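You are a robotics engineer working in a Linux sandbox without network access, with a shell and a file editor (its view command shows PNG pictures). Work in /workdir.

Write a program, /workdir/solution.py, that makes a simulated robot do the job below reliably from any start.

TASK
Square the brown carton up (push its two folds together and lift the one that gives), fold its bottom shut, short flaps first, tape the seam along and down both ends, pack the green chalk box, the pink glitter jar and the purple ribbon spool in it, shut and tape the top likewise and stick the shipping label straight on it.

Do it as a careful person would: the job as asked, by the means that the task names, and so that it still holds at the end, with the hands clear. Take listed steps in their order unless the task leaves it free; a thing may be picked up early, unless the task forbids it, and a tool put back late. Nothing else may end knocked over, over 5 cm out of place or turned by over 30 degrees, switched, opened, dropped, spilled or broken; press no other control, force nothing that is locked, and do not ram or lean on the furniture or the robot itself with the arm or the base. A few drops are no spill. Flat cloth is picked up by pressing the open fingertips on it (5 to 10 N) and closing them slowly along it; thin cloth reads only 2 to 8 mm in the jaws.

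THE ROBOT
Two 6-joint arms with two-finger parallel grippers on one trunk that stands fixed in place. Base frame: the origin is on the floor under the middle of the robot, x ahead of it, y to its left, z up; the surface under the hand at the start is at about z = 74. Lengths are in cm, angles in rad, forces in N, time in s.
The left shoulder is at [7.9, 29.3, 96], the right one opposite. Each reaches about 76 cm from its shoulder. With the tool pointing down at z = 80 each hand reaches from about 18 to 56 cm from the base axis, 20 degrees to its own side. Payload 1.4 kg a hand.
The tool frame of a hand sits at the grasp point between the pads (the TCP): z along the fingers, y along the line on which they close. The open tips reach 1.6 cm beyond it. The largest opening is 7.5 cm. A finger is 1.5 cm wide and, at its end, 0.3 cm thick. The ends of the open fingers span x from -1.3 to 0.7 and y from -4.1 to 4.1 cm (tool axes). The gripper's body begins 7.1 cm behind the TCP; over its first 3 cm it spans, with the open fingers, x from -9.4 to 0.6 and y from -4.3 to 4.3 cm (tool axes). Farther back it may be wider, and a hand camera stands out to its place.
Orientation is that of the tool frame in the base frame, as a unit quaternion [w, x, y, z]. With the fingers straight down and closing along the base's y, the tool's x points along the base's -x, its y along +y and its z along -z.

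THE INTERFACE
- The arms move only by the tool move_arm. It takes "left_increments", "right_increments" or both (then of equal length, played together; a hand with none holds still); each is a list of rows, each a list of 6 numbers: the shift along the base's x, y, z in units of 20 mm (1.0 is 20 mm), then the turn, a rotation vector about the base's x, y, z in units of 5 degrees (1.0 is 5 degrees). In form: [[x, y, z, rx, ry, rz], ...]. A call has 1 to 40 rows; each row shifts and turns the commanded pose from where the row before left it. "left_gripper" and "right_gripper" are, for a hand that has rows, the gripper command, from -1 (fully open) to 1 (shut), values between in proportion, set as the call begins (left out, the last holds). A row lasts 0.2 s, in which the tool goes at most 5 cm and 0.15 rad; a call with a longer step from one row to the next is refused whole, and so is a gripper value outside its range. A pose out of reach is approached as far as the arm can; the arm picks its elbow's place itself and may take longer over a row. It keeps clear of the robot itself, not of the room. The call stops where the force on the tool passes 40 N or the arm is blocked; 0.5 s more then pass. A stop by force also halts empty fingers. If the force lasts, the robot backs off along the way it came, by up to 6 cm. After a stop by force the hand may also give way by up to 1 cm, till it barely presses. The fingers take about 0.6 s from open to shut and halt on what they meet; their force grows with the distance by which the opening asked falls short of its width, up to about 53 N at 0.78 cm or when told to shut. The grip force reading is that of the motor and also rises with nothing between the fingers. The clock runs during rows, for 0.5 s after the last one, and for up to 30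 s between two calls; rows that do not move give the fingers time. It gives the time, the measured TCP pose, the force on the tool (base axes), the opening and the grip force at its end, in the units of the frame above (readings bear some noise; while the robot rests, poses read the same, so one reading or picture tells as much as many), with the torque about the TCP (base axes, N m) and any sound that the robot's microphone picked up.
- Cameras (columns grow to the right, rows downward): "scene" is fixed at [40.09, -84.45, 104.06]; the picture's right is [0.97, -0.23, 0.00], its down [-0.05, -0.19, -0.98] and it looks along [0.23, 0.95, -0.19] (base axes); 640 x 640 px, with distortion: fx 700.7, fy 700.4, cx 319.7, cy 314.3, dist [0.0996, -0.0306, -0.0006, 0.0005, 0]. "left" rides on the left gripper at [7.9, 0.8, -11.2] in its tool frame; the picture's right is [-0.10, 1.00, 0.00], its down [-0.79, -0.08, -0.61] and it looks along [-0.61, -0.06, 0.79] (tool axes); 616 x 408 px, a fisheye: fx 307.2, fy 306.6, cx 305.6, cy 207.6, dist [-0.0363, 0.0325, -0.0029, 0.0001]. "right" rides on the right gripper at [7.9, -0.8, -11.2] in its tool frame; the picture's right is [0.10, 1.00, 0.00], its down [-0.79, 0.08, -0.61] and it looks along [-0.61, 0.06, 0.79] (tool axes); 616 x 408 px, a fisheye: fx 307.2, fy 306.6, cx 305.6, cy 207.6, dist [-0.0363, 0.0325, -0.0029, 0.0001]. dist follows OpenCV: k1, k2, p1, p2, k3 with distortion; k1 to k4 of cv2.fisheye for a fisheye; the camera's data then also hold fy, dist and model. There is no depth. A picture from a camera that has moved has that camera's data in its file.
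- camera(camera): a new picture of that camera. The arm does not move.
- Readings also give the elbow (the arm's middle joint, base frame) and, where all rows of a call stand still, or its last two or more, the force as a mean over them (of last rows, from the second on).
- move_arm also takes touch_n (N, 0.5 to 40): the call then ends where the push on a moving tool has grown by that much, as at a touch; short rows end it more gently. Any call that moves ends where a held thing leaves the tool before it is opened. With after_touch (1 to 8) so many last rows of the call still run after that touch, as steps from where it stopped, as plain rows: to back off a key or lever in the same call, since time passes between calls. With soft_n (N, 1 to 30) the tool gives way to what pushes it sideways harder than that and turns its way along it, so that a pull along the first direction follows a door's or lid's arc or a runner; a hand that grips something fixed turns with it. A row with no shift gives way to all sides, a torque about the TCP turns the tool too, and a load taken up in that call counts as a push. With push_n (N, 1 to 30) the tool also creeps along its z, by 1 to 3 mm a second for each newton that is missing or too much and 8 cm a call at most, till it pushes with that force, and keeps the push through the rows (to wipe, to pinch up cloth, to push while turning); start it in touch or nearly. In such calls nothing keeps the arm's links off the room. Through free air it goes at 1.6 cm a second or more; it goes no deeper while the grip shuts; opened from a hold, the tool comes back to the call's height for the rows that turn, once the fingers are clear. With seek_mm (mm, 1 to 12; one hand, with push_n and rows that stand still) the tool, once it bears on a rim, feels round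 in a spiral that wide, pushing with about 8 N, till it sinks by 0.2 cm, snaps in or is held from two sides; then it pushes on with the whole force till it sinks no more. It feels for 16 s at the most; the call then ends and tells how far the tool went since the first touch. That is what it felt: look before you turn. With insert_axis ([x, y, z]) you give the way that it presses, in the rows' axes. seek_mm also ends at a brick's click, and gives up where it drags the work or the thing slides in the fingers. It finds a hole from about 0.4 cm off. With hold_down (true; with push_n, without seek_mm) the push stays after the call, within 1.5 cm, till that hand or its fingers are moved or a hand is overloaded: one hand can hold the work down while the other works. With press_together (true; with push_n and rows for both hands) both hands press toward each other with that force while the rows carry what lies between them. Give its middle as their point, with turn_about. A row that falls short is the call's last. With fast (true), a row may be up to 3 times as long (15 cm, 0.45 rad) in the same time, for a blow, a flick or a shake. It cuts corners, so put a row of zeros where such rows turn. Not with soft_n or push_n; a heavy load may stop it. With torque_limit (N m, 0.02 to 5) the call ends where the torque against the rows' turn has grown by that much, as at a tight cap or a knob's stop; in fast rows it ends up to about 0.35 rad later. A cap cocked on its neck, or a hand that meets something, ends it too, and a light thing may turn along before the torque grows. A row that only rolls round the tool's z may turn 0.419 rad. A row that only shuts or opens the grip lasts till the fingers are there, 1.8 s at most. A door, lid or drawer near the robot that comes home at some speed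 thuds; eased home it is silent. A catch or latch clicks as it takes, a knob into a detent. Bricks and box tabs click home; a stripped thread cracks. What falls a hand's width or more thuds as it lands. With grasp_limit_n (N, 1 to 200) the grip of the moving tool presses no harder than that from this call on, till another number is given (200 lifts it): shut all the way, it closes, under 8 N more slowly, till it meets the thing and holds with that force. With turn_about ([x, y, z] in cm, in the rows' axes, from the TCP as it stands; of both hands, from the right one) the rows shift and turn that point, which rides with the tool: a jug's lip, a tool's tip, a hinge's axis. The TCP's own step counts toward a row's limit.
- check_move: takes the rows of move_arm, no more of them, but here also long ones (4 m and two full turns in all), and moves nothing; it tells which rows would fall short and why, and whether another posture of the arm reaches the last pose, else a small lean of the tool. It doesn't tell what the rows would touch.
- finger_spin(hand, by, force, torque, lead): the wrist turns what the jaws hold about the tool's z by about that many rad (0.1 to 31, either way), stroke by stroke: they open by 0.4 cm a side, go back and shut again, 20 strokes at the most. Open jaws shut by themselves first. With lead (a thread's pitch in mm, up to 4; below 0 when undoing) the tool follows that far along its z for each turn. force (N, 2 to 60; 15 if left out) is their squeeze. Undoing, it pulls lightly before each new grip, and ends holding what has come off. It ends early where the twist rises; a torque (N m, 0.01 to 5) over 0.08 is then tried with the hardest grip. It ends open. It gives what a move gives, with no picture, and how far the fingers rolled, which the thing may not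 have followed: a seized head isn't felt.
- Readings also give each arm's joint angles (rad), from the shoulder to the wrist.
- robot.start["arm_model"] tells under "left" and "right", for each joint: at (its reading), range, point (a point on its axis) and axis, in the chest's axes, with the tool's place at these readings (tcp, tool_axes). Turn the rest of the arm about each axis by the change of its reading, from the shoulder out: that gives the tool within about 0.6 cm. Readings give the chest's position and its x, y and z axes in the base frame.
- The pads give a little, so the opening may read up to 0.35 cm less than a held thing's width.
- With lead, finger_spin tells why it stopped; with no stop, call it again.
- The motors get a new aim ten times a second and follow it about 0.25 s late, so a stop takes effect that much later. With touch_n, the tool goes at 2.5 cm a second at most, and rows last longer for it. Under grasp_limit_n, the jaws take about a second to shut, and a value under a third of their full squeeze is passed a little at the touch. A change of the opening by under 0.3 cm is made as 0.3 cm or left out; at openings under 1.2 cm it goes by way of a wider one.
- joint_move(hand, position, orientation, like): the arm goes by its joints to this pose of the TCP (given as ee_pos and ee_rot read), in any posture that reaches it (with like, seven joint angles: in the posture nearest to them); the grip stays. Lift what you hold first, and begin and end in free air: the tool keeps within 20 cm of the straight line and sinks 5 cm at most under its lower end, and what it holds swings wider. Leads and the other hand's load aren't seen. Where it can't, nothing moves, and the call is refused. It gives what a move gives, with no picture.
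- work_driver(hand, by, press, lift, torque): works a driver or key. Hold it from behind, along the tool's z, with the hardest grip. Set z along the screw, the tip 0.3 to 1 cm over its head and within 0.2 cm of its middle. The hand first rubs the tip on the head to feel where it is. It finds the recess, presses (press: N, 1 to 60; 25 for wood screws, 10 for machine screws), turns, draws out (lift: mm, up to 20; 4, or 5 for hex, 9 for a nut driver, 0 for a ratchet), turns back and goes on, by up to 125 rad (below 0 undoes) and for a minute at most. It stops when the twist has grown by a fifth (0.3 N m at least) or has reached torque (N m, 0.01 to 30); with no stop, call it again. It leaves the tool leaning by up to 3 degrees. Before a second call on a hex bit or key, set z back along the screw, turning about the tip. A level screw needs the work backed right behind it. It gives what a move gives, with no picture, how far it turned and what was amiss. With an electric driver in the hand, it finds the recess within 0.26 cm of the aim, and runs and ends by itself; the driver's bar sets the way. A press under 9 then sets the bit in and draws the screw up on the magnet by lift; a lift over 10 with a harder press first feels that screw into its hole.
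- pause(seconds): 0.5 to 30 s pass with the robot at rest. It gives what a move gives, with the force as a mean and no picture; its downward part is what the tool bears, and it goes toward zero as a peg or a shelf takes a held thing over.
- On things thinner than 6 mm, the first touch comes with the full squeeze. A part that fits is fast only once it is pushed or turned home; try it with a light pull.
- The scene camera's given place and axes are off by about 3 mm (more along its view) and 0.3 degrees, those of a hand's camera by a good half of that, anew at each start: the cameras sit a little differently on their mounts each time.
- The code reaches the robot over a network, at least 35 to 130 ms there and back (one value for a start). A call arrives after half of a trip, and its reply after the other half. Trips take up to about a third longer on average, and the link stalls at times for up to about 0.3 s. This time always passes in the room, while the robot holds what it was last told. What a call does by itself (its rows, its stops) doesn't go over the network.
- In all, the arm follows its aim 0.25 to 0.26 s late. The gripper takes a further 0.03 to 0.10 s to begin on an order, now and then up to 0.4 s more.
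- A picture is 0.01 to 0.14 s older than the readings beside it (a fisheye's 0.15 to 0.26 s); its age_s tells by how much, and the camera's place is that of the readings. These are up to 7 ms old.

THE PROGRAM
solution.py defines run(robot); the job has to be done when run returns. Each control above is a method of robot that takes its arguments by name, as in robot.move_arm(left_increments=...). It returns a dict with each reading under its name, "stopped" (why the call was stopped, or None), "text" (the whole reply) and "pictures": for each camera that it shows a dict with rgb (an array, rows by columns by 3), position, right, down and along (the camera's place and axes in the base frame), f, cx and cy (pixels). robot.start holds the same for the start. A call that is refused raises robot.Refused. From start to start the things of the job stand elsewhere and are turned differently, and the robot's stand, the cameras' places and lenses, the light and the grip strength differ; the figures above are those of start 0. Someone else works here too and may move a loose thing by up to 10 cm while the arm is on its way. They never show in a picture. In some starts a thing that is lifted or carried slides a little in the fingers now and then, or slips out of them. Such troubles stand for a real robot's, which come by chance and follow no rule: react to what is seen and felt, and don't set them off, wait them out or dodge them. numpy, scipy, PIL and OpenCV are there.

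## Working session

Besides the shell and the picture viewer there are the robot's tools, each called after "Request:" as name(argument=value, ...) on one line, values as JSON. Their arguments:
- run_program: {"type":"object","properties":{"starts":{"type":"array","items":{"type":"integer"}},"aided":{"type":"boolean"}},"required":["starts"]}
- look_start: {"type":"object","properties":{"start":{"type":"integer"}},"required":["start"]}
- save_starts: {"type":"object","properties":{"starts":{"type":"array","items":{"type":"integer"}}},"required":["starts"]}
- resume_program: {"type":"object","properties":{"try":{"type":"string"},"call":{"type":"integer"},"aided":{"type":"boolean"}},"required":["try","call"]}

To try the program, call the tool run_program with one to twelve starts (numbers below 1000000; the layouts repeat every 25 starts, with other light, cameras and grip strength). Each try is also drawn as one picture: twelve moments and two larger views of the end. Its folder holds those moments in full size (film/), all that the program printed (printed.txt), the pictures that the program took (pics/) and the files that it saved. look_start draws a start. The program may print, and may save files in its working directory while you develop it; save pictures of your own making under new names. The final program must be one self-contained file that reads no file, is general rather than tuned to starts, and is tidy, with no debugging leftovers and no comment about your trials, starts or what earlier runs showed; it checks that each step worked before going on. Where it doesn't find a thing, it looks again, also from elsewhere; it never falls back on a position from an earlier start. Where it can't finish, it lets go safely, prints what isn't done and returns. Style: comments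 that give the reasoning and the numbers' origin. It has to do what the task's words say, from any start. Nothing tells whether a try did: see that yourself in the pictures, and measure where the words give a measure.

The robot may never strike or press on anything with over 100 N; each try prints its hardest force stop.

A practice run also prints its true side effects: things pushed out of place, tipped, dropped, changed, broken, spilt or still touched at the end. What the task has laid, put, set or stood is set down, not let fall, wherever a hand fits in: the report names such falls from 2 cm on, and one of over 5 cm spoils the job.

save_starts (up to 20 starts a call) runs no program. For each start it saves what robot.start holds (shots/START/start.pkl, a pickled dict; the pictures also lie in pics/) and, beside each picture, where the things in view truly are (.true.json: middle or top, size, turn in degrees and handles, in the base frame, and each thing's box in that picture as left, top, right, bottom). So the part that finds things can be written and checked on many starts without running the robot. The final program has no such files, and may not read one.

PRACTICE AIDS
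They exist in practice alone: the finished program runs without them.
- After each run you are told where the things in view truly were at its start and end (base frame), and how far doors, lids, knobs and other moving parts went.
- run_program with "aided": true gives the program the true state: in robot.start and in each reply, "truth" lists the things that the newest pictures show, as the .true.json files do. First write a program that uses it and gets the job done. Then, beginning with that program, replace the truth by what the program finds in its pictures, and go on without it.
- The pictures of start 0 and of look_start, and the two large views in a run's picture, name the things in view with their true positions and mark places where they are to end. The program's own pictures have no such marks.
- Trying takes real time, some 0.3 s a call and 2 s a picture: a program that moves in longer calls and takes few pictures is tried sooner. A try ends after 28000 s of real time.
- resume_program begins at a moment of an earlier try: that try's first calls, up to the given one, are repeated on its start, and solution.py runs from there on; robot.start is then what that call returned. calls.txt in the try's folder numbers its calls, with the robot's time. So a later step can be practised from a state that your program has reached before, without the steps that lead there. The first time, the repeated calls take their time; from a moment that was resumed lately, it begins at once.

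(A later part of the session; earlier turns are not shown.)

Request:
run_program(starts=[105,100,101,106,119,121,102,103,104,107,108,111], aided=true)

```text
start 105: the program ran to its end; ended at 1488 s after 751 calls; force stops 0; side effects: none; picture: runs/098_start105/film.png
truly, at the start (base frame, cm): brown carton middle [47.5, -24.0, 74.2], turned -59.0 degrees; green chalk box middle [44.2, 6.1, 75.2], turned -108.0 degrees; brown carton inside top [43.7, -26.3, 81.3], turned -59.0 degrees; pink glitter jar middle [60.5, 11.6, 75.8], turned -144.0 degrees; purple ribbon spool middle [59.3, -3.6, 75.4], turned -135.0 degrees; shipping label middle [70.4, 0.3, 81.5], turned -68.0 degrees; brown carton left bottom flap middle [38.9, -25.7, 74.8], turned to 0.0 degrees (shut 90.0, open 0.0); brown carton front bottom flap middle [40.1, -28.4, 74.2], turned to 0.0 degrees (shut 90.0, open 0.0); brown carton left wall middle [46.0, -21.4, 74.8], turned to 2.0 degrees (shut 90.0, open 0.0); brown carton left top flap middle [53.0, -17.2, 74.8], turned to 0.0 degrees (shut 90.0, open 0.0); brown carton back bottom flap middle [47.3, -40.4, 75.1], turned to 0.0 degrees (shut 90.0, open 0.0); brown carton front top flap middle [54.9, -19.6, 74.2], turned to 0.0 degrees (shut 90.0, open 0.0); brown carton back wall middle [54.7, -36.0, 75.1], turned to 178.0 degrees (shut 90.0, open 0.0); brown carton right bottom flap middle [49.2, -42.8, 74.4], turned to -0.0 degrees (shut 90.0, open 0.0); brown carton right wall middle [56.3, -38.6, 74.4], turned to 2.0 degrees (shut 90.0, open 0.0); brown carton back top flap middle [62.1, -31.6, 75.1], turned to 0.0 degrees (shut 90.0, open 0.0)
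truly, at the end (base frame, cm): brown carton middle [56.1, -12.5, 79.2], turned -45.0 degrees; shipping label middle [48.5, -20.4, 84.5], turned -134.0 degrees; brown carton back wall middle [45.8, -22.6, 79.2], turned to 89.4 degrees (shut 90.0, open 0.0); blue tape gun middle [59.3, -58.5, 76.9], turned 24.0 degrees; brown carton back top flap middle [48.4, -20.0, 84.3], turned to 90.1 degrees (shut 90.0, open 0.0); brown carton right top flap middle [55.7, -22.2, 83.9], turned to 89.9 degrees (shut 90.0, open 0.0)
truly, parts that move: brown carton left bottom flap turns from 90 (shut) to 0 (open) degrees: 0 at the start, 0 to 147.9 on the way, 89.8 at the end; brown carton front bottom flap turns from 90 (shut) to 0 (open) degrees: 0 at the start, -1.5 to 90.3 on the way, 90 at the end; brown carton left wall turns from 90 (shut) to 0 (open) degrees: 2 at the start, 2 to 135 on the way, 90.6 at the end; brown carton left top flap turns from 90 (shut) to 0 (open) degrees: 0 at the start, 0 to 130.2 on the way, 89.9 at the end; brown carton back bottom flap turns from 90 (shut) to 0 (open) degrees: 0 at the start, -19.8 to 90.3 on the way, 90 at the end; brown carton front top flap turns from 90 (shut) to 0 (open) degrees: 0 at the start, 0 to 90.3 on the way, 90.2 at the end; brown carton back wall turns from 90 (shut) to 0 (open) degrees: 178 at the start, 45 to 178 on the way, 89.4 at the end; brown carton right bottom flap turns from 90 (shut) to 0 (open) degrees: -0 at the start, -0 to 147.6 on the way, 89.7 at the end
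Could not square the carton: an arm would meet the robot
The carton is packed, taped and labelled.

start 100: the program ran to its end; ended at 1418 s after 693 calls; force stops 1, the hardest at 40 N; side effects: none; picture: runs/098_start100/film.png
truly, at the start (base frame, cm): green chalk box middle [38.4, 12.1, 75.2], turned -21.0 degrees; brown carton inside top [55.8, -5.4, 81.3], turned -179.0 degrees; pink glitter jar middle [42.3, 25.2, 75.8], turned -174.0 degrees; purple ribbon spool middle [49.7, 12.1, 75.4], turned 71.0 degrees; shipping label middle [58.8, 17.5, 81.5], turned -90.0 degrees; brown carton right top flap middle [39.1, -18.5, 74.4], turned to -0.0 degrees (shut 90.0, open 0.0); brown carton back top flap middle [42.1, -18.8, 75.1], turned to 0.0 degrees (shut 90.0, open 0.0); brown carton right wall middle [38.9, -10.3, 74.4], turned to 2.0 degrees (shut 90.0, open 0.0); brown carton back wall middle [41.9, -10.2, 75.1], turned to 178.0 degrees (shut 90.0, open 0.0); brown carton right bottom flap middle [38.7, -2.0, 74.4], turned to -0.0 degrees (shut 90.0, open 0.0); brown carton back bottom flap middle [41.7, -1.6, 75.1], turned to 0.0 degrees (shut 90.0, open 0.0); brown carton front top flap middle [56.1, -18.5, 74.2], turned to 0.0 degrees (shut 90.0, open 0.0); brown carton left top flap middle [59.1, -18.0, 74.8], turned to 0.0 degrees (shut 90.0, open 0.0); brown carton left wall middle [58.9, -9.8, 74.8], turned to 2.0 degrees (shut 90.0, open 0.0); brown carton left bottom flap middle [58.7, -1.5, 74.8], turned to 0.0 degrees (shut 90.0, open 0.0); label feeder middle [62.1, 17.5, 77.7], turned -90.0 degrees
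truly, at the end (base frame, cm): brown carton middle [54.6, -14.7, 79.2], turned -43.0 degrees; shipping label middle [47.6, -22.0, 84.5], turned -135.0 degrees; blue tape gun middle [51.4, -50.0, 76.9], turned 10.0 degrees; brown carton back wall middle [44.9, -25.3, 79.2], turned to 90.9 degrees (shut 90.0, open 0.0); brown carton back top flap middle [47.4, -22.7, 84.3], turned to 90.1 degrees (shut 90.0, open 0.0); brown carton right top flap middle [54.6, -24.6, 83.9], turned to 89.9 degrees (shut 90.0, open 0.0); brown carton left top flap middle [45.0, -15.4, 83.9], turned to 89.9 degrees (shut 90.0, open 0.0)
truly, parts that move: brown carton right top flap turns from 90 (shut) to 0 (open) degrees: -0 at the start, -0.1 to 140.8 on the way, 89.9 at the end; brown carton back top flap turns from 90 (shut) to 0 (open) degrees: 0 at the start, -1.4 to 90.3 on the way, 90.1 at the end; brown carton right wall turns from 90 (shut) to 0 (open) degrees: 2 at the start, 2 to 131.1 on the way, 89.1 at the end; brown carton back wall turns from 90 (shut) to 0 (open) degrees: 178 at the start, 48.9 to 178 on the way, 90.9 at the end; brown carton right bottom flap turns from 90 (shut) to 0 (open) degrees: -0 at the start, -0 to 141.9 on the way, 89.7 at the end; brown carton back bottom flap turns from 90 (shut) to 0 (open) degrees: 0 at the start, -12.9 to 90.3 on the way, 90 at the end; brown carton front top flap turns from 90 (shut) to 0 (open) degrees: 0 at the start, -0.7 to 90.3 on the way, 90.3 at the end; brown carton left top flap turns from 90 (shut) to 0 (open) degrees: 0 at the start, 0 to 146.9 on the way, 89.9 at the end
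Could not square the carton: stopped in row 8 (left hand): the force on the tool passed its limit at 40 N (the readings are from after the stop); the commanded pose is now the measured one
The carton is packed, taped and labelled.

start 101: the program ran to its end; ended at 1731 s after 864 calls; force stops 0; side effects: none; picture: runs/098_start101/film.png
truly, at the start (base frame, cm): brown carton middle [47.9, -21.1, 74.2], turned 11.0 degrees; green chalk box middle [39.3, -4.0, 75.2], turned 11.0 degrees; brown carton inside top [48.8, -25.5, 81.3], turned 11.0 degrees; pink glitter jar middle [45.7, 5.6, 75.8], turned -141.0 degrees; purple ribbon spool middle [58.4, 2.0, 75.4], turned 102.0 degrees; shipping label middle [65.2, 20.3, 81.5], turned -55.0 degrees; brown carton left wall middle [45.0, -21.7, 74.8], turned to 2.0 degrees (shut 90.0, open 0.0); brown carton left bottom flap middle [46.5, -29.8, 74.8], turned to 0.0 degrees (shut 90.0, open 0.0); brown carton left top flap middle [43.4, -13.6, 74.8], turned to 0.0 degrees (shut 90.0, open 0.0); brown carton front bottom flap middle [49.6, -29.6, 74.2], turned to 0.0 degrees (shut 90.0, open 0.0); brown carton front top flap middle [46.3, -12.6, 74.2], turned to 0.0 degrees (shut 90.0, open 0.0); brown carton back wall middle [61.7, -18.5, 75.1], turned to 178.0 degrees (shut 90.0, open 0.0); blue tape gun middle [57.7, -40.3, 76.9], turned 12.0 degrees; brown carton back bottom flap middle [63.3, -27.0, 75.1], turned to 0.0 degrees (shut 90.0, open 0.0); brown carton back top flap middle [60.1, -10.0, 75.1], turned to 0.0 degrees (shut 90.0, open 0.0); brown carton right top flap middle [63.1, -9.8, 74.4], turned to -0.0 degrees (shut 90.0, open 0.0)
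truly, at the end (base frame, cm): brown carton middle [56.6, -10.7, 79.2], turned -38.0 degrees; shipping label middle [50.2, -18.8, 84.5], turned -129.0 degrees; blue tape gun middle [57.3, -40.7, 76.9], turned 12.0 degrees; brown carton back wall middle [47.9, -22.1, 79.2], turned to 90.7 degrees (shut 90.0, open 0.0); brown carton back top flap middle [50.1, -19.3, 84.3], turned to 90.2 degrees (shut 90.0, open 0.0)
truly, parts that move: brown carton left wall turns from 90 (shut) to 0 (open) degrees: 2 at the start, 2 to 135 on the way, 89.3 at the end; brown carton left bottom flap turns from 90 (shut) to 0 (open) degrees: 0 at the start, 0 to 146.8 on the way, 89.7 at the end; brown carton left top flap turns from 90 (shut) to 0 (open) degrees: 0 at the start, 0 to 146.8 on the way, 89.9 at the end; brown carton front bottom flap turns from 90 (shut) to 0 (open) degrees: 0 at the start, -1.5 to 90.3 on the way, 90 at the end; brown carton front top flap turns from 90 (shut) to 0 (open) degrees: 0 at the start, -0.1 to 90.4 on the way, 90.3 at the end; brown carton back wall turns from 90 (shut) to 0 (open) degrees: 178 at the start, 45 to 178 on the way, 90.7 at the end; brown carton back bottom flap turns from 90 (shut) to 0 (open) degrees: 0 at the start, -12.2 to 90.3 on the way, 90 at the end; brown carton back top flap turns from 90 (shut) to 0 (open) degrees: 0 at the start, -4.9 to 90.4 on the way, 90.2 at the end
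Could not tape its bottom: the tape does not hold the flaps
Could not tape its bottom: the tape does not hold the flaps
The carton is packed, taped and labelled.

start 106: the program ran to its end; ended at 1787 s after 890 calls; force stops 0; side effects: none; picture: runs/098_start106/film.png
truly, at the start (base frame, cm): brown carton middle [46.2, -15.0, 74.2], turned -60.0 degrees; green chalk box middle [31.3, 0.6, 75.2], turned -85.0 degrees; brown carton inside top [42.4, -17.3, 81.3], turned -60.0 degrees; pink glitter jar middle [44.8, 2.6, 75.8], turned -121.0 degrees; purple ribbon spool middle [38.6, 14.2, 75.4], turned -69.0 degrees; shipping label middle [48.5, 21.2, 81.5], turned -107.0 degrees; brown carton left bottom flap middle [37.6, -16.6, 74.8], turned to 0.0 degrees (shut 90.0, open 0.0); brown carton front bottom flap middle [38.8, -19.4, 74.2], turned to 0.0 degrees (shut 90.0, open 0.0); brown carton left wall middle [44.7, -12.4, 74.8], turned to 2.0 degrees (shut 90.0, open 0.0); brown carton back bottom flap middle [45.9, -31.4, 75.1], turned to 0.0 degrees (shut 90.0, open 0.0); brown carton right bottom flap middle [47.8, -33.8, 74.4], turned to -0.0 degrees (shut 90.0, open 0.0); brown carton back wall middle [53.3, -27.1, 75.1], turned to 178.0 degrees (shut 90.0, open 0.0); brown carton left top flap middle [51.8, -8.2, 74.8], turned to 0.0 degrees (shut 90.0, open 0.0); brown carton right wall middle [54.9, -29.7, 74.4], turned to 2.0 degrees (shut 90.0, open 0.0); brown carton front top flap middle [53.7, -10.6, 74.2], turned to 0.0 degrees (shut 90.0, open 0.0); brown carton back top flap middle [60.8, -22.7, 75.1], turned to 0.0 degrees (shut 90.0, open 0.0)
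truly, at the end (base frame, cm): brown carton middle [54.2, -10.6, 79.2], turned -45.0 degrees; shipping label middle [48.5, 21.2, 81.5], turned -107.0 degrees; blue tape gun middle [50.1, -50.9, 76.9], turned 24.0 degrees; brown carton back wall middle [44.4, -21.2, 79.2], turned to 92.3 degrees (shut 90.0, open 0.0); brown carton back top flap middle [47.0, -18.6, 84.3], turned to 90.2 degrees (shut 90.0, open 0.0); brown carton right top flap middle [53.9, -20.6, 83.8], turned to 91.8 degrees (shut 90.0, open 0.0)
truly, parts that move: brown carton left bottom flap turns from 90 (shut) to 0 (open) degrees: 0 at the start, 0 to 147 on the way, 89.7 at the end; brown carton front bottom flap turns from 90 (shut) to 0 (open) degrees: 0 at the start, -1.8 to 90.4 on the way, 90 at the end; brown carton left wall turns from 90 (shut) to 0 (open) degrees: 2 at the start, 2 to 135 on the way, 87.7 at the end; brown carton back bottom flap turns from 90 (shut) to 0 (open) degrees: 0 at the start, -11.5 to 90.4 on the way, 90 at the end; brown carton right bottom flap turns from 90 (shut) to 0 (open) degrees: -0 at the start, -0 to 150.4 on the way, 89.7 at the end; brown carton back wall turns from 90 (shut) to 0 (open) degrees: 178 at the start, 45 to 178 on the way, 92.3 at the end; brown carton left top flap turns from 90 (shut) to 0 (open) degrees: 0 at the start, 0 to 146 on the way, 90 at the end; brown carton right wall turns from 90 (shut) to 0 (open) degrees: 2 at the start, 2 to 135 on the way, 87.7 at the end
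Could not tape its top: the tape does not cover the seam and both ends
Could not tape its top: the tape does not cover the seam and both ends
Could not tape its top: the tape does not cover the seam and both ends
Could not tape its top: the tape does not cover the seam and both ends
Not done: tape its top, stick the label on

start 119: the program ran to its end; ended at 1240 s after 603 calls; force stops 0; side effects: none; picture: runs/098_start119/film.png
truly, at the start (base frame, cm): brown carton middle [36.7, -6.5, 74.2], turned -87.0 degrees; green chalk box middle [42.1, 11.0, 75.2], turned -14.0 degrees; brown carton inside top [32.3, -6.7, 81.3], turned -87.0 degrees; pink glitter jar middle [35.6, 20.8, 75.8], turned -18.0 degrees; purple ribbon spool middle [32.4, 32.1, 75.4], turned 57.0 degrees; shipping label middle [55.8, 14.0, 81.5], turned -104.0 degrees; brown carton left bottom flap middle [28.4, -3.9, 74.8], turned to 0.0 degrees (shut 90.0, open 0.0); brown carton front bottom flap middle [28.1, -6.9, 74.2], turned to 0.0 degrees (shut 90.0, open 0.0); brown carton left wall middle [36.6, -3.5, 74.8], turned to 2.0 degrees (shut 90.0, open 0.0); brown carton back bottom flap middle [28.7, -20.9, 75.1], turned to 0.0 degrees (shut 90.0, open 0.0); brown carton back wall middle [37.4, -20.5, 75.1], turned to 178.0 degrees (shut 90.0, open 0.0); brown carton left top flap middle [44.8, -3.2, 74.8], turned to 0.0 degrees (shut 90.0, open 0.0); brown carton right bottom flap middle [29.3, -23.9, 74.4], turned to -0.0 degrees (shut 90.0, open 0.0); label feeder middle [59.0, 13.2, 77.7], turned -104.0 degrees; brown carton front top flap middle [45.4, -6.1, 74.2], turned to 0.0 degrees (shut 90.0, open 0.0); brown carton right wall middle [37.5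, -23.5, 74.4], turned to 2.0 degrees (shut 90.0, open 0.0)
truly, at the end (base frame, cm): brown carton middle [53.5, -14.5, 79.2], turned -46.0 degrees; shipping label middle [46.2, -22.2, 84.5], turned -138.0 degrees; blue tape gun middle [46.0, -47.2, 76.9], turned 2.0 degrees; brown carton back wall middle [43.6, -25.0, 79.2], turned to 92.8 degrees (shut 90.0, open 0.0); brown carton back top flap middle [46.2, -22.5, 84.3], turned to 90.2 degrees (shut 90.0, open 0.0); brown carton right top flap middle [53.1, -24.6, 83.9], turned to 89.9 degrees (shut 90.0, open 0.0); brown carton right wall middle [55.6, -27.1, 79.2], turned to 87.2 degrees (shut 90.0, open 0.0); brown carton left top flap middle [44.1, -14.9, 83.9], turned to 89.9 degrees (shut 90.0, open 0.0)
truly, parts that move: brown carton left bottom flap turns from 90 (shut) to 0 (open) degrees: 0 at the start, 0 to 147.8 on the way, 89.7 at the end; brown carton front bottom flap turns from 90 (shut) to 0 (open) degrees: 0 at the start, -1.6 to 90.3 on the way, 90 at the end; brown carton left wall turns from 90 (shut) to 0 (open) degrees: 2 at the start, 2 to 135 on the way, 87.2 at the end; brown carton back bottom flap turns from 90 (shut) to 0 (open) degrees: 0 at the start, -26.6 to 90.3 on the way, 90 at the end; brown carton back wall turns from 90 (shut) to 0 (open) degrees: 178 at the start, 45 to 178 on the way, 92.8 at the end; brown carton left top flap turns from 90 (shut) to 0 (open) degrees: 0 at the start, 0 to 147.9 on the way, 89.9 at the end; brown carton right bottom flap turns from 90 (shut) to 0 (open) degrees: -0 at the start, -0 to 148.7 on the way, 89.7 at the end; brown carton front top flap turns from 90 (shut) to 0 (open) degrees: 0 at the start, 0 to 90.3 on the way, 90.2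 at the end
The carton is packed, taped and labelled.

start 121: the program ran to its end; ended at 344 s after 168 calls; force stops 0; side effects: none; picture: runs/098_start121/film.png
truly, at the start (base frame, cm): brown carton middle [49.4, -13.1, 74.2], turned -99.0 degrees; green chalk box middle [36.9, 4.6, 75.2], turned 36.0 degrees; brown carton inside top [45.0, -12.4, 81.3], turned -99.0 degrees; pink glitter jar middle [32.5, -6.3, 75.8], turned 153.0 degrees; purple ribbon spool middle [51.0, 6.9, 75.4], turned -62.0 degrees; shipping label middle [64.7, 2.7, 81.5], turned -64.0 degrees; brown carton back bottom flap middle [38.7, -25.5, 75.1], turned to 0.0 degrees (shut 90.0, open 0.0); brown carton left bottom flap middle [41.7, -8.8, 74.8], turned to 0.0 degrees (shut 90.0, open 0.0); brown carton front bottom flap middle [40.9, -11.7, 74.2], turned to 0.0 degrees (shut 90.0, open 0.0); brown carton right bottom flap middle [38.6, -28.6, 74.4], turned to -0.0 degrees (shut 90.0, open 0.0); brown carton back wall middle [47.2, -26.9, 75.1], turned to 178.0 degrees (shut 90.0, open 0.0); brown carton left wall middle [49.9, -10.1, 74.8], turned to 2.0 degrees (shut 90.0, open 0.0); brown carton back top flap middle [55.8, -28.2, 75.1], turned to 0.0 degrees (shut 90.0, open 0.0); brown carton left top flap middle [58.0, -11.4, 74.8], turned to 0.0 degrees (shut 90.0, open 0.0); brown carton front top flap middle [57.9, -14.4, 74.2], turned to 0.0 degrees (shut 90.0, open 0.0); label feeder middle [67.6, 4.2, 77.7], turned -64.0 degrees
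truly, at the end (base frame, cm): brown carton middle [44.5, 1.3, 74.2], turned -103.0 degrees; green chalk box middle [33.2, 27.6, 75.2], turned -1.0 degrees; pink glitter jar middle [39.0, 19.3, 75.8], turned 179.0 degrees; purple ribbon spool middle [45.3, 27.3, 75.4], turned 18.0 degrees; shipping label middle [64.7, 2.7, 81.5], turned -64.0 degrees; blue tape gun middle [55.7, -48.4, 76.9], turned 7.0 degrees; brown carton left bottom flap middle [38.8, 13.3, 81.4], turned to -0.0 degrees (shut 90.0, open 0.0)
truly, parts that move: brown carton back bottom flap turns from 90 (shut) to 0 (open) degrees: 0 at the start, 0 to 0 on the way, 0 at the end; brown carton left bottom flap turns from 90 (shut) to 0 (open) degrees: 0 at the start, 0 to 0 on the way, -0 at the end; brown carton front bottom flap turns from 90 (shut) to 0 (open) degrees: 0 at the start, 0 to 0.5 on the way, 0.5 at the end; brown carton right bottom flap turns from 90 (shut) to 0 (open) degrees: -0 at the start, -0 to -0 on the way, 0 at the end; brown carton back wall turns from 90 (shut) to 0 (open) degrees: 178 at the start, 45 to 178 on the way, 87.7 at the end; brown carton left wall turns from 90 (shut) to 0 (open) degrees: 2 at the start, 2 to 135 on the way, 92.3 at the end; brown carton back top flap turns from 90 (shut) to 0 (open) degrees: 0 at the start, 0 to 0 on the way, 0 at the end; brown carton left top flap turns from 90 (shut) to 0 (open) degrees: 0 at the start, 0 to 0 on the way, -0 at the end
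Could not stand it up: no hand can stand the carton up
Could not stand it up: no hand can stand the carton up
Could not stand it up: no hand can stand the carton up
Could not stand it up: no hand can stand the carton up
Not done: stand it up, fold its bottom, tape its bottom, turn it over, pack it, fold its top, tape its top, stick the label on

start 102: the program ran to its end; ended at 1863 s after 944 calls; force stops 0; side effects: none; picture: runs/098_start102/film.png
truly, at the start (base frame, cm): brown carton middle [49.3, -11.9, 74.2], turned -75.0 degrees; green chalk box middle [66.6, 2.2, 75.2], turned -16.0 degrees; brown carton inside top [45.0, -13.0, 81.3], turned -75.0 degrees; pink glitter jar middle [49.8, 10.0, 75.8], turned 68.0 degrees; purple ribbon spool middle [52.7, 22.7, 75.4], turned -170.0 degrees; shipping label middle [67.0, 14.9, 81.5], turned -87.0 degrees; brown carton left bottom flap middle [40.6, -11.1, 74.8], turned to 0.0 degrees (shut 90.0, open 0.0); brown carton front bottom flap middle [41.0, -14.1, 74.2], turned to 0.0 degrees (shut 90.0, open 0.0); brown carton left wall middle [48.5, -8.9, 74.8], turned to 2.0 degrees (shut 90.0, open 0.0); brown carton back bottom flap middle [44.7, -27.6, 75.1], turned to 0.0 degrees (shut 90.0, open 0.0); brown carton right bottom flap middle [45.9, -30.4, 74.4], turned to -0.0 degrees (shut 90.0, open 0.0); brown carton left top flap middle [56.5, -6.8, 74.8], turned to 0.0 degrees (shut 90.0, open 0.0); brown carton back wall middle [53.0, -25.3, 75.1], turned to 178.0 degrees (shut 90.0, open 0.0); brown carton front top flap middle [57.7, -9.6, 74.2], turned to 0.0 degrees (shut 90.0, open 0.0); brown carton right wall middle [53.8, -28.3, 74.4], turned to 2.0 degrees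 (shut 90.0, open 0.0); brown carton back top flap middle [61.4, -23.1, 75.1], turned to 0.0 degrees (shut 90.0, open 0.0)
truly, at the end (base frame, cm): brown carton middle [56.2, -12.3, 79.2], turned -43.0 degrees; shipping label middle [49.1, -20.2, 84.5], turned -133.0 degrees; brown carton back wall middle [46.6, -23.0, 79.2], turned to 90.6 degrees (shut 90.0, open 0.0); brown carton back top flap middle [49.0, -20.3, 84.3], turned to 90.2 degrees (shut 90.0, open 0.0); brown carton right top flap middle [56.2, -22.1, 83.9], turned to 89.9 degrees (shut 90.0, open 0.0)
truly, parts that move: brown carton left bottom flap turns from 90 (shut) to 0 (open) degrees: 0 at the start, 0 to 146.6 on the way, 89.7 at the end; brown carton front bottom flap turns from 90 (shut) to 0 (open) degrees: 0 at the start, -1.5 to 90.3 on the way, 90 at the end; brown carton left wall turns from 90 (shut) to 0 (open) degrees: 2 at the start, 2 to 135 on the way, 89.4 at the end; brown carton back bottom flap turns from 90 (shut) to 0 (open) degrees: 0 at the start, -16.7 to 90.1 on the way, 90 at the end; brown carton right bottom flap turns from 90 (shut) to 0 (open) degrees: -0 at the start, -0.1 to 138.2 on the way, 89.7 at the end; brown carton left top flap turns from 90 (shut) to 0 (open) degrees: 0 at the start, 0 to 147.1 on the way, 89.9 at the end; brown carton back wall turns from 90 (shut) to 0 (open) degrees: 178 at the start, 45 to 178 on the way, 90.6 at the end; brown carton front top flap turns from 90 (shut) to 0 (open) degrees: 0 at the start, -0.1 to 90.4 on the way, 90.3 at the end
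Could not tape its top: the tape does not cover the seam and both ends
Could not tape its top: the tape does not cover the seam and both ends
Could not tape its top: the tape does not cover the seam and both ends
The carton is packed, taped and labelled.

start 103: the program ran to its end; ended at 1316 s after 673 calls; force stops 0; side effects: none; picture: runs/098_start103/film.png
truly, at the start (base frame, cm): brown carton middle [41.6, -13.3, 74.2], turned -56.0 degrees; green chalk box middle [45.4, 30.8, 75.2], turned 19.0 degrees; brown carton inside top [37.9, -15.9, 81.3], turned -56.0 degrees; pink glitter jar middle [52.0, 6.7, 75.8], turned -33.0 degrees; purple ribbon spool middle [39.3, 5.1, 75.4], turned -56.0 degrees; shipping label middle [60.6, 17.9, 81.5], turned -83.0 degrees; brown carton left bottom flap middle [33.1, -15.5, 74.8], turned to 0.0 degrees (shut 90.0, open 0.0); brown carton front bottom flap middle [34.5, -18.2, 74.2], turned to 0.0 degrees (shut 90.0, open 0.0); brown carton left wall middle [39.9, -10.9, 74.8], turned to 2.0 degrees (shut 90.0, open 0.0); brown carton left top flap middle [46.7, -6.2, 74.8], turned to 0.0 degrees (shut 90.0, open 0.0); brown carton back bottom flap middle [42.4, -29.8, 75.1], turned to 0.0 degrees (shut 90.0, open 0.0); brown carton front top flap middle [48.7, -8.5, 74.2], turned to 0.0 degrees (shut 90.0, open 0.0); brown carton back wall middle [49.5, -24.9, 75.1], turned to 178.0 degrees (shut 90.0, open 0.0); brown carton right bottom flap middle [44.4, -32.0, 74.4], turned to -0.0 degrees (shut 90.0, open 0.0); brown carton right wall middle [51.2, -27.4, 74.4], turned to 2.0 degrees (shut 90.0, open 0.0); brown carton back top flap middle [56.6, -20.0, 75.1], turned to 0.0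 degrees (shut 90.0, open 0.0)
truly, at the end (base frame, cm): brown carton middle [53.7, -9.5, 79.2], turned -41.0 degrees; shipping label middle [46.6, -17.9, 84.5], turned -132.0 degrees; blue tape gun middle [54.3, -50.4, 76.9], turned 30.0 degrees; brown carton back wall middle [44.5, -20.6, 79.2], turned to 91.6 degrees (shut 90.0, open 0.0); brown carton back top flap middle [46.9, -17.9, 84.3], turned to 90.2 degrees (shut 90.0, open 0.0); brown carton right top flap middle [54.0, -19.4, 83.9], turned to 89.9 degrees (shut 90.0, open 0.0)
truly, parts that move: brown carton left bottom flap turns from 90 (shut) to 0 (open) degrees: 0 at the start, 0 to 146.9 on the way, 89.8 at the end; brown carton front bottom flap turns from 90 (shut) to 0 (open) degrees: 0 at the start, -1.4 to 90.3 on the way, 90 at the end; brown carton left wall turns from 90 (shut) to 0 (open) degrees: 2 at the start, 2 to 135 on the way, 88.4 at the end; brown carton left top flap turns from 90 (shut) to 0 (open) degrees: 0 at the start, 0 to 145.4 on the way, 89.9 at the end; brown carton back bottom flap turns from 90 (shut) to 0 (open) degrees: 0 at the start, -15.4 to 90.3 on the way, 90 at the end; brown carton front top flap turns from 90 (shut) to 0 (open) degrees: 0 at the start, 0 to 90.3 on the way, 90.2 at the end; brown carton back wall turns from 90 (shut) to 0 (open) degrees: 178 at the start, 45 to 178 on the way, 91.6 at the end; brown carton right bottom flap turns from 90 (shut) to 0 (open) degrees: -0 at the start, -0 to 147.8 on the way, 89.7 at the end
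The carton is packed, taped and labelled.

start 104: the program ran to its end; ended at 867 s after 401 calls; force stops 0; side effects: none; picture: runs/098_start104/film.png
truly, at the start (base frame, cm): brown carton middle [44.4, -12.4, 74.2], turned -110.0 degrees; green chalk box middle [51.5, 4.0, 75.2], turned -89.0 degrees; brown carton inside top [40.2, -10.9, 81.3], turned -110.0 degrees; pink glitter jar middle [28.8, 22.2, 75.8], turned 65.0 degrees; purple ribbon spool middle [59.9, 6.8, 75.4], turned -165.0 degrees; shipping label middle [53.8, 17.5, 81.5], turned -90.0 degrees; brown carton front bottom flap middle [36.2, -9.5, 74.2], turned to 0.0 degrees (shut 90.0, open 0.0); brown carton left bottom flap middle [37.6, -6.8, 74.8], turned to 0.0 degrees (shut 90.0, open 0.0); brown carton back bottom flap middle [31.5, -22.7, 75.1], turned to 0.0 degrees (shut 90.0, open 0.0); brown carton left wall middle [45.4, -9.6, 74.8], turned to 2.0 degrees (shut 90.0, open 0.0); brown carton right bottom flap middle [30.9, -25.7, 74.4], turned to -0.0 degrees (shut 90.0, open 0.0); brown carton back wall middle [39.6, -25.6, 75.1], turned to 178.0 degrees (shut 90.0, open 0.0); brown carton left top flap middle [53.1, -12.4, 74.8], turned to 0.0 degrees (shut 90.0, open 0.0); brown carton front top flap middle [52.5, -15.3, 74.2], turned to 0.0 degrees (shut 90.0, open 0.0); brown carton back top flap middle [47.8, -28.5, 75.1], turned to 0.0 degrees (shut 90.0, open 0.0); label feeder middle [57.1, 17.5, 77.7], turned -90.0 degrees
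truly, at the end (base frame, cm): brown carton middle [39.6, -21.7, 88.5], turned -45.0 degrees; green chalk box middle [32.6, 30.9, 75.2], turned -101.0 degrees; brown carton inside top [42.7, -18.6, 81.4], turned -45.0 degrees; pink glitter jar middle [28.8, 22.2, 75.8], turned 65.0 degrees; purple ribbon spool middle [40.6, 29.2, 75.4], turned -6.0 degrees; shipping label middle [53.8, 17.5, 81.5], turned -90.0 degrees; brown carton front top flap middle [33.5, -27.8, 88.5], turned to 0.8 degrees (shut 90.0, open 0.0); brown carton right top flap middle [41.0, -34.8, 81.4], turned to -0.1 degrees (shut 90.0, open 0.0); blue tape gun middle [48.2, -51.1, 76.9], turned 10.0 degrees; brown carton back top flap middle [33.5, -27.8, 74.3], turned to 1.3 degrees (shut 90.0, open 0.0); brown carton right wall middle [46.8, -28.9, 81.3], turned to 89.8 degrees (shut 90.0, open 0.0); brown carton left top flap middle [26.6, -20.3, 81.3], turned to -0.0 degrees (shut 90.0, open 0.0); brown carton right bottom flap middle [47.6, -23.1, 81.4], turned to 89.9 degrees (shut 90.0, open 0.0); brown carton front bottom flap middle [43.2, -18.1, 85.0], turned to 90.3 degrees (shut 90.0, open 0.0); brown carton back wall middle [39.6, -21.7, 74.2], turned to 90.2 degrees (shut 90.0, open 0.0); brown carton left wall middle [32.4, -14.5, 81.3], turned to 89.8 degrees (shut 90.0, open 0.0)
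truly, parts that move: brown carton front bottom flap turns from 90 (shut) to 0 (open) degrees: 0 at the start, -2.1 to 90.3 on the way, 90.3 at the end; brown carton left bottom flap turns from 90 (shut) to 0 (open) degrees: 0 at the start, 0 to 146.8 on the way, 89.9 at the end; brown carton back bottom flap turns from 90 (shut) to 0 (open) degrees: 0 at the start, -12.3 to 90.3 on the way, 90.3 at the end; brown carton left wall turns from 90 (shut) to 0 (open) degrees: 2 at the start, 2 to 135 on the way, 89.8 at the end; brown carton right bottom flap turns from 90 (shut) to 0 (open) degrees: -0 at the start, -0 to 139.5 on the way, 89.9 at the end; brown carton back wall turns from 90 (shut) to 0 (open) degrees: 178 at the start, 45 to 178 on the way, 90.2 at the end; brown carton left top flap turns from 90 (shut) to 0 (open) degrees: 0 at the start, 0 to 0 on the way, -0 at the end; brown carton front top flap turns from 90 (shut) to 0 (open) degrees: 0 at the start, 0 to 1.4 on the way, 0.8 at the end
Could not turn it over: an arm would meet the robot
Could not turn it over: an arm would meet the robot
Could not turn it over: an arm would meet the robot
Could not turn it over: an arm would meet the robot
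Not done: turn it over, pack it, fold its top, tape its top, stick the label on

start 107: the program ran to its end; ended at 1661 s after 849 calls; force stops 0; side effects: none; picture: runs/098_start107/film.png
truly, at the start (base frame, cm): brown carton middle [48.0, -12.6, 74.2], turned -67.0 degrees; green chalk box middle [42.2, 16.0, 75.2], turned 45.0 degrees; brown carton inside top [43.9, -14.3, 81.3], turned -67.0 degrees; pink glitter jar middle [42.6, 3.4, 75.8], turned 72.0 degrees; purple ribbon spool middle [55.1, 34.9, 75.4], turned -176.0 degrees; shipping label middle [62.6, 18.6, 81.5], turned -54.0 degrees; brown carton left bottom flap middle [39.3, -13.0, 74.8], turned to 0.0 degrees (shut 90.0, open 0.0); brown carton front bottom flap middle [40.1, -15.9, 74.2], turned to 0.0 degrees (shut 90.0, open 0.0); brown carton left wall middle [46.9, -9.8, 74.8], turned to 2.0 degrees (shut 90.0, open 0.0); brown carton back bottom flap middle [45.4, -28.9, 75.1], turned to 0.0 degrees (shut 90.0, open 0.0); brown carton left top flap middle [54.5, -6.7, 74.8], turned to 0.0 degrees (shut 90.0, open 0.0); brown carton right bottom flap middle [47.0, -31.5, 74.4], turned to -0.0 degrees (shut 90.0, open 0.0); brown carton front top flap middle [56.0, -9.3, 74.2], turned to 0.0 degrees (shut 90.0, open 0.0); brown carton back wall middle [53.4, -25.5, 75.1], turned to 178.0 degrees (shut 90.0, open 0.0); label feeder middle [65.3, 20.6, 77.7], turned -54.0 degrees; brown carton right wall middle [54.6, -28.3, 74.4], turned to 2.0 degrees (shut 90.0, open 0.0)
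truly, at the end (base frame, cm): brown carton middle [56.3, -9.5, 79.2], turned -46.0 degrees; shipping label middle [49.3, -16.7, 84.5], turned -137.0 degrees; brown carton back wall middle [46.4, -19.9, 79.2], turned to 92.8 degrees (shut 90.0, open 0.0); brown carton back top flap middle [49.0, -17.4, 84.3], turned to 90.1 degrees (shut 90.0, open 0.0)
truly, parts that move: brown carton left bottom flap turns from 90 (shut) to 0 (open) degrees: 0 at the start, 0 to 147.6 on the way, 89.8 at the end; brown carton front bottom flap turns from 90 (shut) to 0 (open) degrees: 0 at the start, -3.7 to 90.4 on the way, 90 at the end; brown carton left wall turns from 90 (shut) to 0 (open) degrees: 2 at the start, 2 to 133.3 on the way, 87.2 at the end; brown carton back bottom flap turns from 90 (shut) to 0 (open) degrees: 0 at the start, -25.4 to 90.1 on the way, 90 at the end; brown carton left top flap turns from 90 (shut) to 0 (open) degrees: 0 at the start, 0 to 147.1 on the way, 89.8 at the end; brown carton right bottom flap turns from 90 (shut) to 0 (open) degrees: -0 at the start, -0 to 150.4 on the way, 89.7 at the end; brown carton front top flap turns from 90 (shut) to 0 (open) degrees: 0 at the start, 0 to 89.7 on the way, 89.7 at the end; brown carton back wall turns from 90 (shut) to 0 (open) degrees: 178 at the start, 46.7 to 178 on the way, 92.8 at the end
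Could not make room: row 1 (row 1: joint 6 at its end (1 is at the shoulder); short by 0.4 cm and 0.122 rad)
Could not square the carton: an arm would meet the robot
Could not square the carton: a fingertip rides on the carton
Could not tape its bottom: row 1 (row 1: joint 6 at its end (1 is at the shoulder); short by 0.4 cm and 0.087 rad)
Could not put the gun back: row 1 (row 1: joint 6 at its end (1 is at the shoulder); short by 0.4 cm and 0.14 rad)
Could not put the gun back: row 1 (row 1: joint 6 at its end (1 is at the shoulder); short by 0.3 cm and 0.14 rad)
The carton is packed, taped and labelled.

start 108: the program ran to its end; ended at 289 s after 107 calls; force stops 0; side effects: none; picture: runs/098_start108/film.png
truly, at the start (base frame, cm): brown carton middle [47.0, -15.0, 74.2], turned -90.0 degrees; green chalk box middle [43.2, 24.5, 75.2], turned 86.0 degrees; brown carton inside top [42.5, -15.0, 81.3], turned -90.0 degrees; pink glitter jar middle [36.2, 15.4, 75.8], turned -156.0 degrees; purple ribbon spool middle [64.9, 1.5, 75.4], turned -24.0 degrees; shipping label middle [58.8, 12.5, 81.5], turned -90.0 degrees; brown carton left bottom flap middle [38.8, -12.0, 74.8], turned to 0.0 degrees (shut 90.0, open 0.0); brown carton front bottom flap middle [38.4, -15.0, 74.2], turned to 0.0 degrees (shut 90.0, open 0.0); brown carton left wall middle [47.0, -12.0, 74.8], turned to 2.0 degrees (shut 90.0, open 0.0); brown carton back bottom flap middle [38.4, -29.0, 75.1], turned to 0.0 degrees (shut 90.0, open 0.0); brown carton right bottom flap middle [38.8, -32.0, 74.4], turned to -0.0 degrees (shut 90.0, open 0.0); brown carton back wall middle [47.0, -29.0, 75.1], turned to 178.0 degrees (shut 90.0, open 0.0); brown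 carton left top flap middle [55.2, -12.0, 74.8], turned to 0.0 degrees (shut 90.0, open 0.0); brown carton front top flap middle [55.6, -15.0, 74.2], turned to 0.0 degrees (shut 90.0, open 0.0); brown carton right wall middle [47.0, -32.0, 74.4], turned to 2.0 degrees (shut 90.0, open 0.0); brown carton back top flap middle [55.6, -29.0, 75.1], turned to 0.0 degrees (shut 90.0, open 0.0)
truly, at the end (base frame, cm): brown carton middle [47.0, -15.0, 74.2], turned -90.0 degrees; green chalk box middle [43.2, 24.5, 75.2], turned 86.0 degrees; brown carton inside top [42.5, -15.0, 81.3], turned -90.0 degrees; pink glitter jar middle [34.1, 32.7, 75.8], turned -139.0 degrees; purple ribbon spool middle [65.7, 3.2, 75.4], turned -46.0 degrees; shipping label middle [58.8, 12.5, 81.5], turned -90.0 degrees; brown carton right bottom flap middle [38.8, -32.0, 74.4], turned to -0.0 degrees (shut 90.0, open 0.0); brown carton back bottom flap middle [38.4, -29.0, 75.1], turned to 0.0 degrees (shut 90.0, open 0.0); blue tape gun middle [51.9, -55.1, 76.9], turned 10.0 degrees; brown carton right wall middle [47.0, -32.0, 74.4], turned to 2.0 degrees (shut 90.0, open 0.0); brown carton back wall middle [47.0, -29.0, 75.1], turned to 178.0 degrees (shut 90.0, open 0.0); brown carton right top flap middle [55.2, -32.0, 74.4], turned to -0.0 degrees (shut 90.0, open 0.0); brown carton back top flap middle [55.6, -29.0, 75.1], turned to 0.0 degrees (shut 90.0, open 0.0)
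truly, parts that move: brown carton left bottom flap turns from 90 (shut) to 0 (open) degrees: 0 at the start, 0 to 0 on the way, 0 at the end; brown carton front bottom flap turns from 90 (shut) to 0 (open) degrees: 0 at the start, 0 to 0 on the way, 0 at the end; brown carton left wall turns from 90 (shut) to 0 (open) degrees: 2 at the start, 2 to 2 on the way, 2 at the end; brown carton back bottom flap turns from 90 (shut) to 0 (open) degrees: 0 at the start, 0 to 0 on the way, 0 at the end; brown carton right bottom flap turns from 90 (shut) to 0 (open) degrees: -0 at the start, -0 to -0 on the way, -0 at the end; brown carton back wall turns from 90 (shut) to 0 (open) degrees: 178 at the start, 178 to 178 on the way, 178 at the end; brown carton left top flap turns from 90 (shut) to 0 (open) degrees: 0 at the start, 0 to 0 on the way, 0 at the end; brown carton front top flap turns from 90 (shut) to 0 (open) degrees: 0 at the start, 0 to 0 on the way, 0 at the end
Could not make room: missed the ribbon spool
Could not make room: the ribbon spool is out of reach
Could not make room: the ribbon spool is out of reach
Could not make room: the ribbon spool is out of reach
Not done: make room, square the carton, stand it up, fold its bottom, tape its bottom, turn it over, pack it, fold its top, tape its top, stick the label on

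start 111: the program ran to its end; ended at 2268 s after 1134 calls; force stops 0; side effects: none; picture: runs/098_start111/film.png
truly, at the start (base frame, cm): brown carton middle [51.3, -29.6, 74.2], turned -106.0 degrees; green chalk box middle [47.2, 1.6, 75.2], turned 97.0 degrees; brown carton inside top [47.0, -28.4, 81.3], turned -106.0 degrees; pink glitter jar middle [37.7, -6.1, 75.8], turned -144.0 degrees; purple ribbon spool middle [56.2, 16.0, 75.4], turned -109.0 degrees; shipping label middle [63.7, -2.5, 81.5], turned -122.0 degrees; brown carton front bottom flap middle [43.0, -27.2, 74.2], turned to 0.0 degrees (shut 90.0, open 0.0); brown carton left bottom flap middle [44.2, -24.4, 74.8], turned to 0.0 degrees (shut 90.0, open 0.0); brown carton back bottom flap middle [39.1, -40.6, 75.1], turned to 0.0 degrees (shut 90.0, open 0.0); brown carton right bottom flap middle [38.7, -43.6, 74.4], turned to -0.0 degrees (shut 90.0, open 0.0); brown carton left wall middle [52.2, -26.7, 74.8], turned to 2.0 degrees (shut 90.0, open 0.0); brown carton back wall middle [47.4, -43.0, 75.1], turned to 178.0 degrees (shut 90.0, open 0.0); brown carton right wall middle [46.6, -45.9, 74.4], turned to 2.0 degrees (shut 90.0, open 0.0); brown carton left top flap middle [60.1, -29.0, 74.8], turned to 0.0 degrees (shut 90.0, open 0.0); brown carton front top flap middle [59.6, -32.0, 74.2], turned to 0.0 degrees (shut 90.0, open 0.0); brown carton back top flap middle [55.7, -45.4, 75.1], turned to 0.0 degrees (shut 90.0, open 0.0)
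truly, at the end (base frame, cm): brown carton middle [58.5, -12.2, 79.2], turned -38.0 degrees; shipping label middle [52.5, -20.2, 84.5], turned -128.0 degrees; brown carton back wall middle [49.5, -23.4, 79.2], turned to 89.5 degrees (shut 90.0, open 0.0); brown carton back top flap middle [51.7, -20.6, 84.3], turned to 90.1 degrees (shut 90.0, open 0.0); blue tape gun middle [61.9, -61.0, 76.9], turned 34.0 degrees
truly, parts that move: brown carton front bottom flap turns from 90 (shut) to 0 (open) degrees: 0 at the start, -1.5 to 90.4 on the way, 90 at the end; brown carton left bottom flap turns from 90 (shut) to 0 (open) degrees: 0 at the start, 0 to 149.4 on the way, 89.7 at the end; brown carton back bottom flap turns from 90 (shut) to 0 (open) degrees: 0 at the start, -26.7 to 90.3 on the way, 90 at the end; brown carton right bottom flap turns from 90 (shut) to 0 (open) degrees: -0 at the start, -0 to 151.7 on the way, 89.7 at the end; brown carton left wall turns from 90 (shut) to 0 (open) degrees: 2 at the start, 2 to 135 on the way, 90.5 at the end; brown carton back wall turns from 90 (shut) to 0 (open) degrees: 178 at the start, 45 to 178 on the way, 89.5 at the end; brown carton right wall turns from 90 (shut) to 0 (open) degrees: 2 at the start, 2 to 135 on the way, 90.5 at the end; brown carton left top flap turns from 90 (shut) to 0 (open) degrees: 0 at the start, 0 to 130 on the way, 89.8 at the end
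Could not tape its bottom: the tape does not cover the seam and both ends
Could not tape its bottom: the tape does not cover the seam and both ends
Could not turn it over: stopped in row 13 (left hand): the arm was blocked (hand on something outside); the commanded pose is now the measured one
Could not tape its top: the tape does not cover the seam and both ends
Could not tape its top: the tape does not cover the seam and both ends
Could not tape its top: the tape does not cover the seam and both ends
The carton is packed, taped and labelled.
```

```bash
cd /workdir && cat tools/sum.sh && N=14 W=190 tools/sum.sh 098 2>&1 | cut -c1-230 | head -120
```

```text
#!/bin/bash
# sum.sh NNN [pattern]: troubles of each start of a run
for d in /workdir/runs/$1_*; do echo "## $(basename $d) last: $(grep '=====' $d/log.txt | tail -1)"; grep -E "TROUBLE|CRASH|!!|SOUND${2:+|$2}" $d/log.txt | cut -c1-${W:-210} | head -${N:-12}; done
## 098_start100 last: ===== 12 END
TROUBLE stopped in row 8 (left hand): the force on the tool passed its limit at 40 N (the readings are from after the stop); the commanded pose is now the mea ['drag_flat:move(way[1:], rest=
## 098_start101 last: ===== 12 END
TROUBLE the tape does not hold the flaps []
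TROUBLE the tape does not hold the flaps []
## 098_start102 last: ===== 12 END
  !! margin 334 left -0.05 [ 0.4  1.2  0.2  1.4  0.4 -1.3]
TROUBLE the tape does not cover the seam and both ends ['check_tape:raise Trouble("the tape does not cover t']
TROUBLE the tape does not cover the seam and both ends ['check_tape:raise Trouble("the tape does not cover t']
TROUBLE the tape does not cover the seam and both ends ['check_tape:raise Trouble("the tape does not cover t']
## 098_start103 last: ===== 12 END
## 098_start104 last: ===== 12 END
TROUBLE an arm would meet the robot ['quarter_turn:travel(rig, side, first @ pivot_grip(sid', 'travel:raise Trouble("an arm would meet the rob']
TROUBLE an arm would meet the robot ['quarter_turn:travel(rig, side, first @ pivot_grip(sid', 'travel:raise Trouble("an arm would meet the rob']
TROUBLE an arm would meet the robot ['quarter_turn:travel(rig, side, first @ pivot_grip(sid', 'travel:raise Trouble("an arm would meet the rob']
TROUBLE an arm would meet the robot ['quarter_turn:travel(rig, side, first @ pivot_grip(sid', 'travel:raise Trouble("an arm would meet the rob']
## 098_start105 last: ===== 12 END
TROUBLE an arm would meet the robot ['measure_flat:views = [view for side in SIDES for view', 'outlooks:yield look_from(rig, side, pose)', 'look_from:travel(rig, side, pose, rest=2)', 'trave
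## 098_start106 last: ===== 12 END
TROUBLE the tape does not cover the seam and both ends ['check_tape:raise Trouble("the tape does not cover t']
TROUBLE the tape does not cover the seam and both ends ['check_tape:raise Trouble("the tape does not cover t']
TROUBLE the tape does not cover the seam and both ends ['check_tape:raise Trouble("the tape does not cover t']
TROUBLE the tape does not cover the seam and both ends ['check_tape:raise Trouble("the tape does not cover t']
## 098_start107 last: ===== 12 END
  !! margin 79 right -0.84 [-0.1  1.2  0.6  1.4  1.6  2.9]
  !! margin 80 right -0.84 [-0.1  1.2  0.6  1.4  1.6  2.9]
TROUBLE row 1 (row 1: joint 6 at its end (1 is at the shoulder); short by 0.4 cm and 0.122 rad) ['move_gun:take_gun(rig, lambda gun: carry_grip(rig', 'take_gun:grip = close_in(rig, "right", 
  !! margin 81 right -0.01 [-0.1  1.2  0.6  1.4  1.6  2. ]
  !! margin 84 right -0.01 [-0.1  1.2  0.6  1.4  1.6  2. ]
TROUBLE an arm would meet the robot ['measure_flat:views = [view for side in SIDES for view', 'outlooks:yield look_from(rig, side, pose)', 'look_from:travel(rig, side, pose, rest=2)', 'trave
TROUBLE a fingertip rides on the carton ['square_up:raise Trouble("a fingertip rides on the ']
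  !! margin 272 right -0.47 [-0.1  1.   0.6  1.4  1.7  2.5]
  !! margin 273 right -0.47 [-0.1  1.2  0.6  1.4  1.7  2.5]
TROUBLE row 1 (row 1: joint 6 at its end (1 is at the shoulder); short by 0.4 cm and 0.087 rad) ['move_gun:take_gun(rig, lambda gun: carry_grip(rig', 'take_gun:grip = close_in(rig, "right", 
  !! margin 274 right -0.0 [-0.1  1.2  0.6  1.4  1.7  2. ]
  !! margin 759 right -0.44 [-0.1  1.   0.6  1.4  1.7  2.5]
  !! margin 761 right -0.44 [-0.1  1.2  0.6  1.4  1.7  2.5]
TROUBLE row 1 (row 1: joint 6 at its end (1 is at the shoulder); short by 0.4 cm and 0.14 rad) ['move_gun:take_gun(rig, lambda gun: carry_grip(rig', 'take_gun:grip = close_in(rig, "right", "
## 098_start108 last: ===== 12 END
TROUBLE missed the ribbon spool ['clear_item:grip = take_item(rig, side, name, MOVING', 'take_item:raise Trouble(f"missed the {name}")']
TROUBLE the ribbon spool is out of reach ['clear_item:grip = take_item(rig, side, name, MOVING', 'take_item:grip = close_in(rig, side, name, choose,', 'close_in:grip = choose(rig.things[name
TROUBLE the ribbon spool is out of reach ['clear_item:grip = take_item(rig, side, name, MOVING', 'take_item:grip = close_in(rig, side, name, choose,', 'close_in:grip = choose(rig.things[name
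TROUBLE the ribbon spool is out of reach ['clear_item:grip = take_item(rig, side, name, MOVING', 'take_item:grip = close_in(rig, side, name, choose,', 'close_in:grip = choose(rig.things[name
## 098_start111 last: ===== 12 END
TROUBLE the tape does not cover the seam and both ends ['check_tape:raise Trouble("the tape does not cover t']
TROUBLE the tape does not cover the seam and both ends ['check_tape:raise Trouble("the tape does not cover t']
TROUBLE stopped in row 13 (left hand): the arm was blocked (hand on something outside); the commanded pose is now the measured one ['quarter_turn:carry(over, 0.8)', 'carry:rig.play({side: [r
  !! margin 593 right -0.01 [ 0.9  1.1  0.5  1.5  1.6 -0.2]
TROUBLE the tape does not cover the seam and both ends ['check_tape:raise Trouble("the tape does not cover t']
TROUBLE the tape does not cover the seam and both ends ['check_tape:raise Trouble("the tape does not cover t']
TROUBLE the tape does not cover the seam and both ends ['check_tape:raise Trouble("the tape does not cover t']
  !! margin 1069 right -0.07 [ 0.1  1.1  0.6  1.6  1.1 -2. ]
  !! margin 1070 right -0.07 [ 0.1  1.1  0.6  1.6  1.1 -2. ]
  !! margin 1074 right -0.07 [ 0.1  1.1  0.6  1.6  1.1 -2. ]
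  !! margin 1075 right 0.01 [ 0.1  1.   0.7  1.5  1.1 -2. ]
## 098_start119 last: ===== 12 END
## 098_start121 last: ===== 12 END
TROUBLE no hand can stand the carton up ['stand_up:raise Trouble("no hand can stand the car']
TROUBLE no hand can stand the carton up ['stand_up:raise Trouble("no hand can stand the car']
TROUBLE no hand can stand the carton up ['stand_up:raise Trouble("no hand can stand the car']
TROUBLE no hand can stand the carton up ['stand_up:raise Trouble("no hand can stand the car']
```

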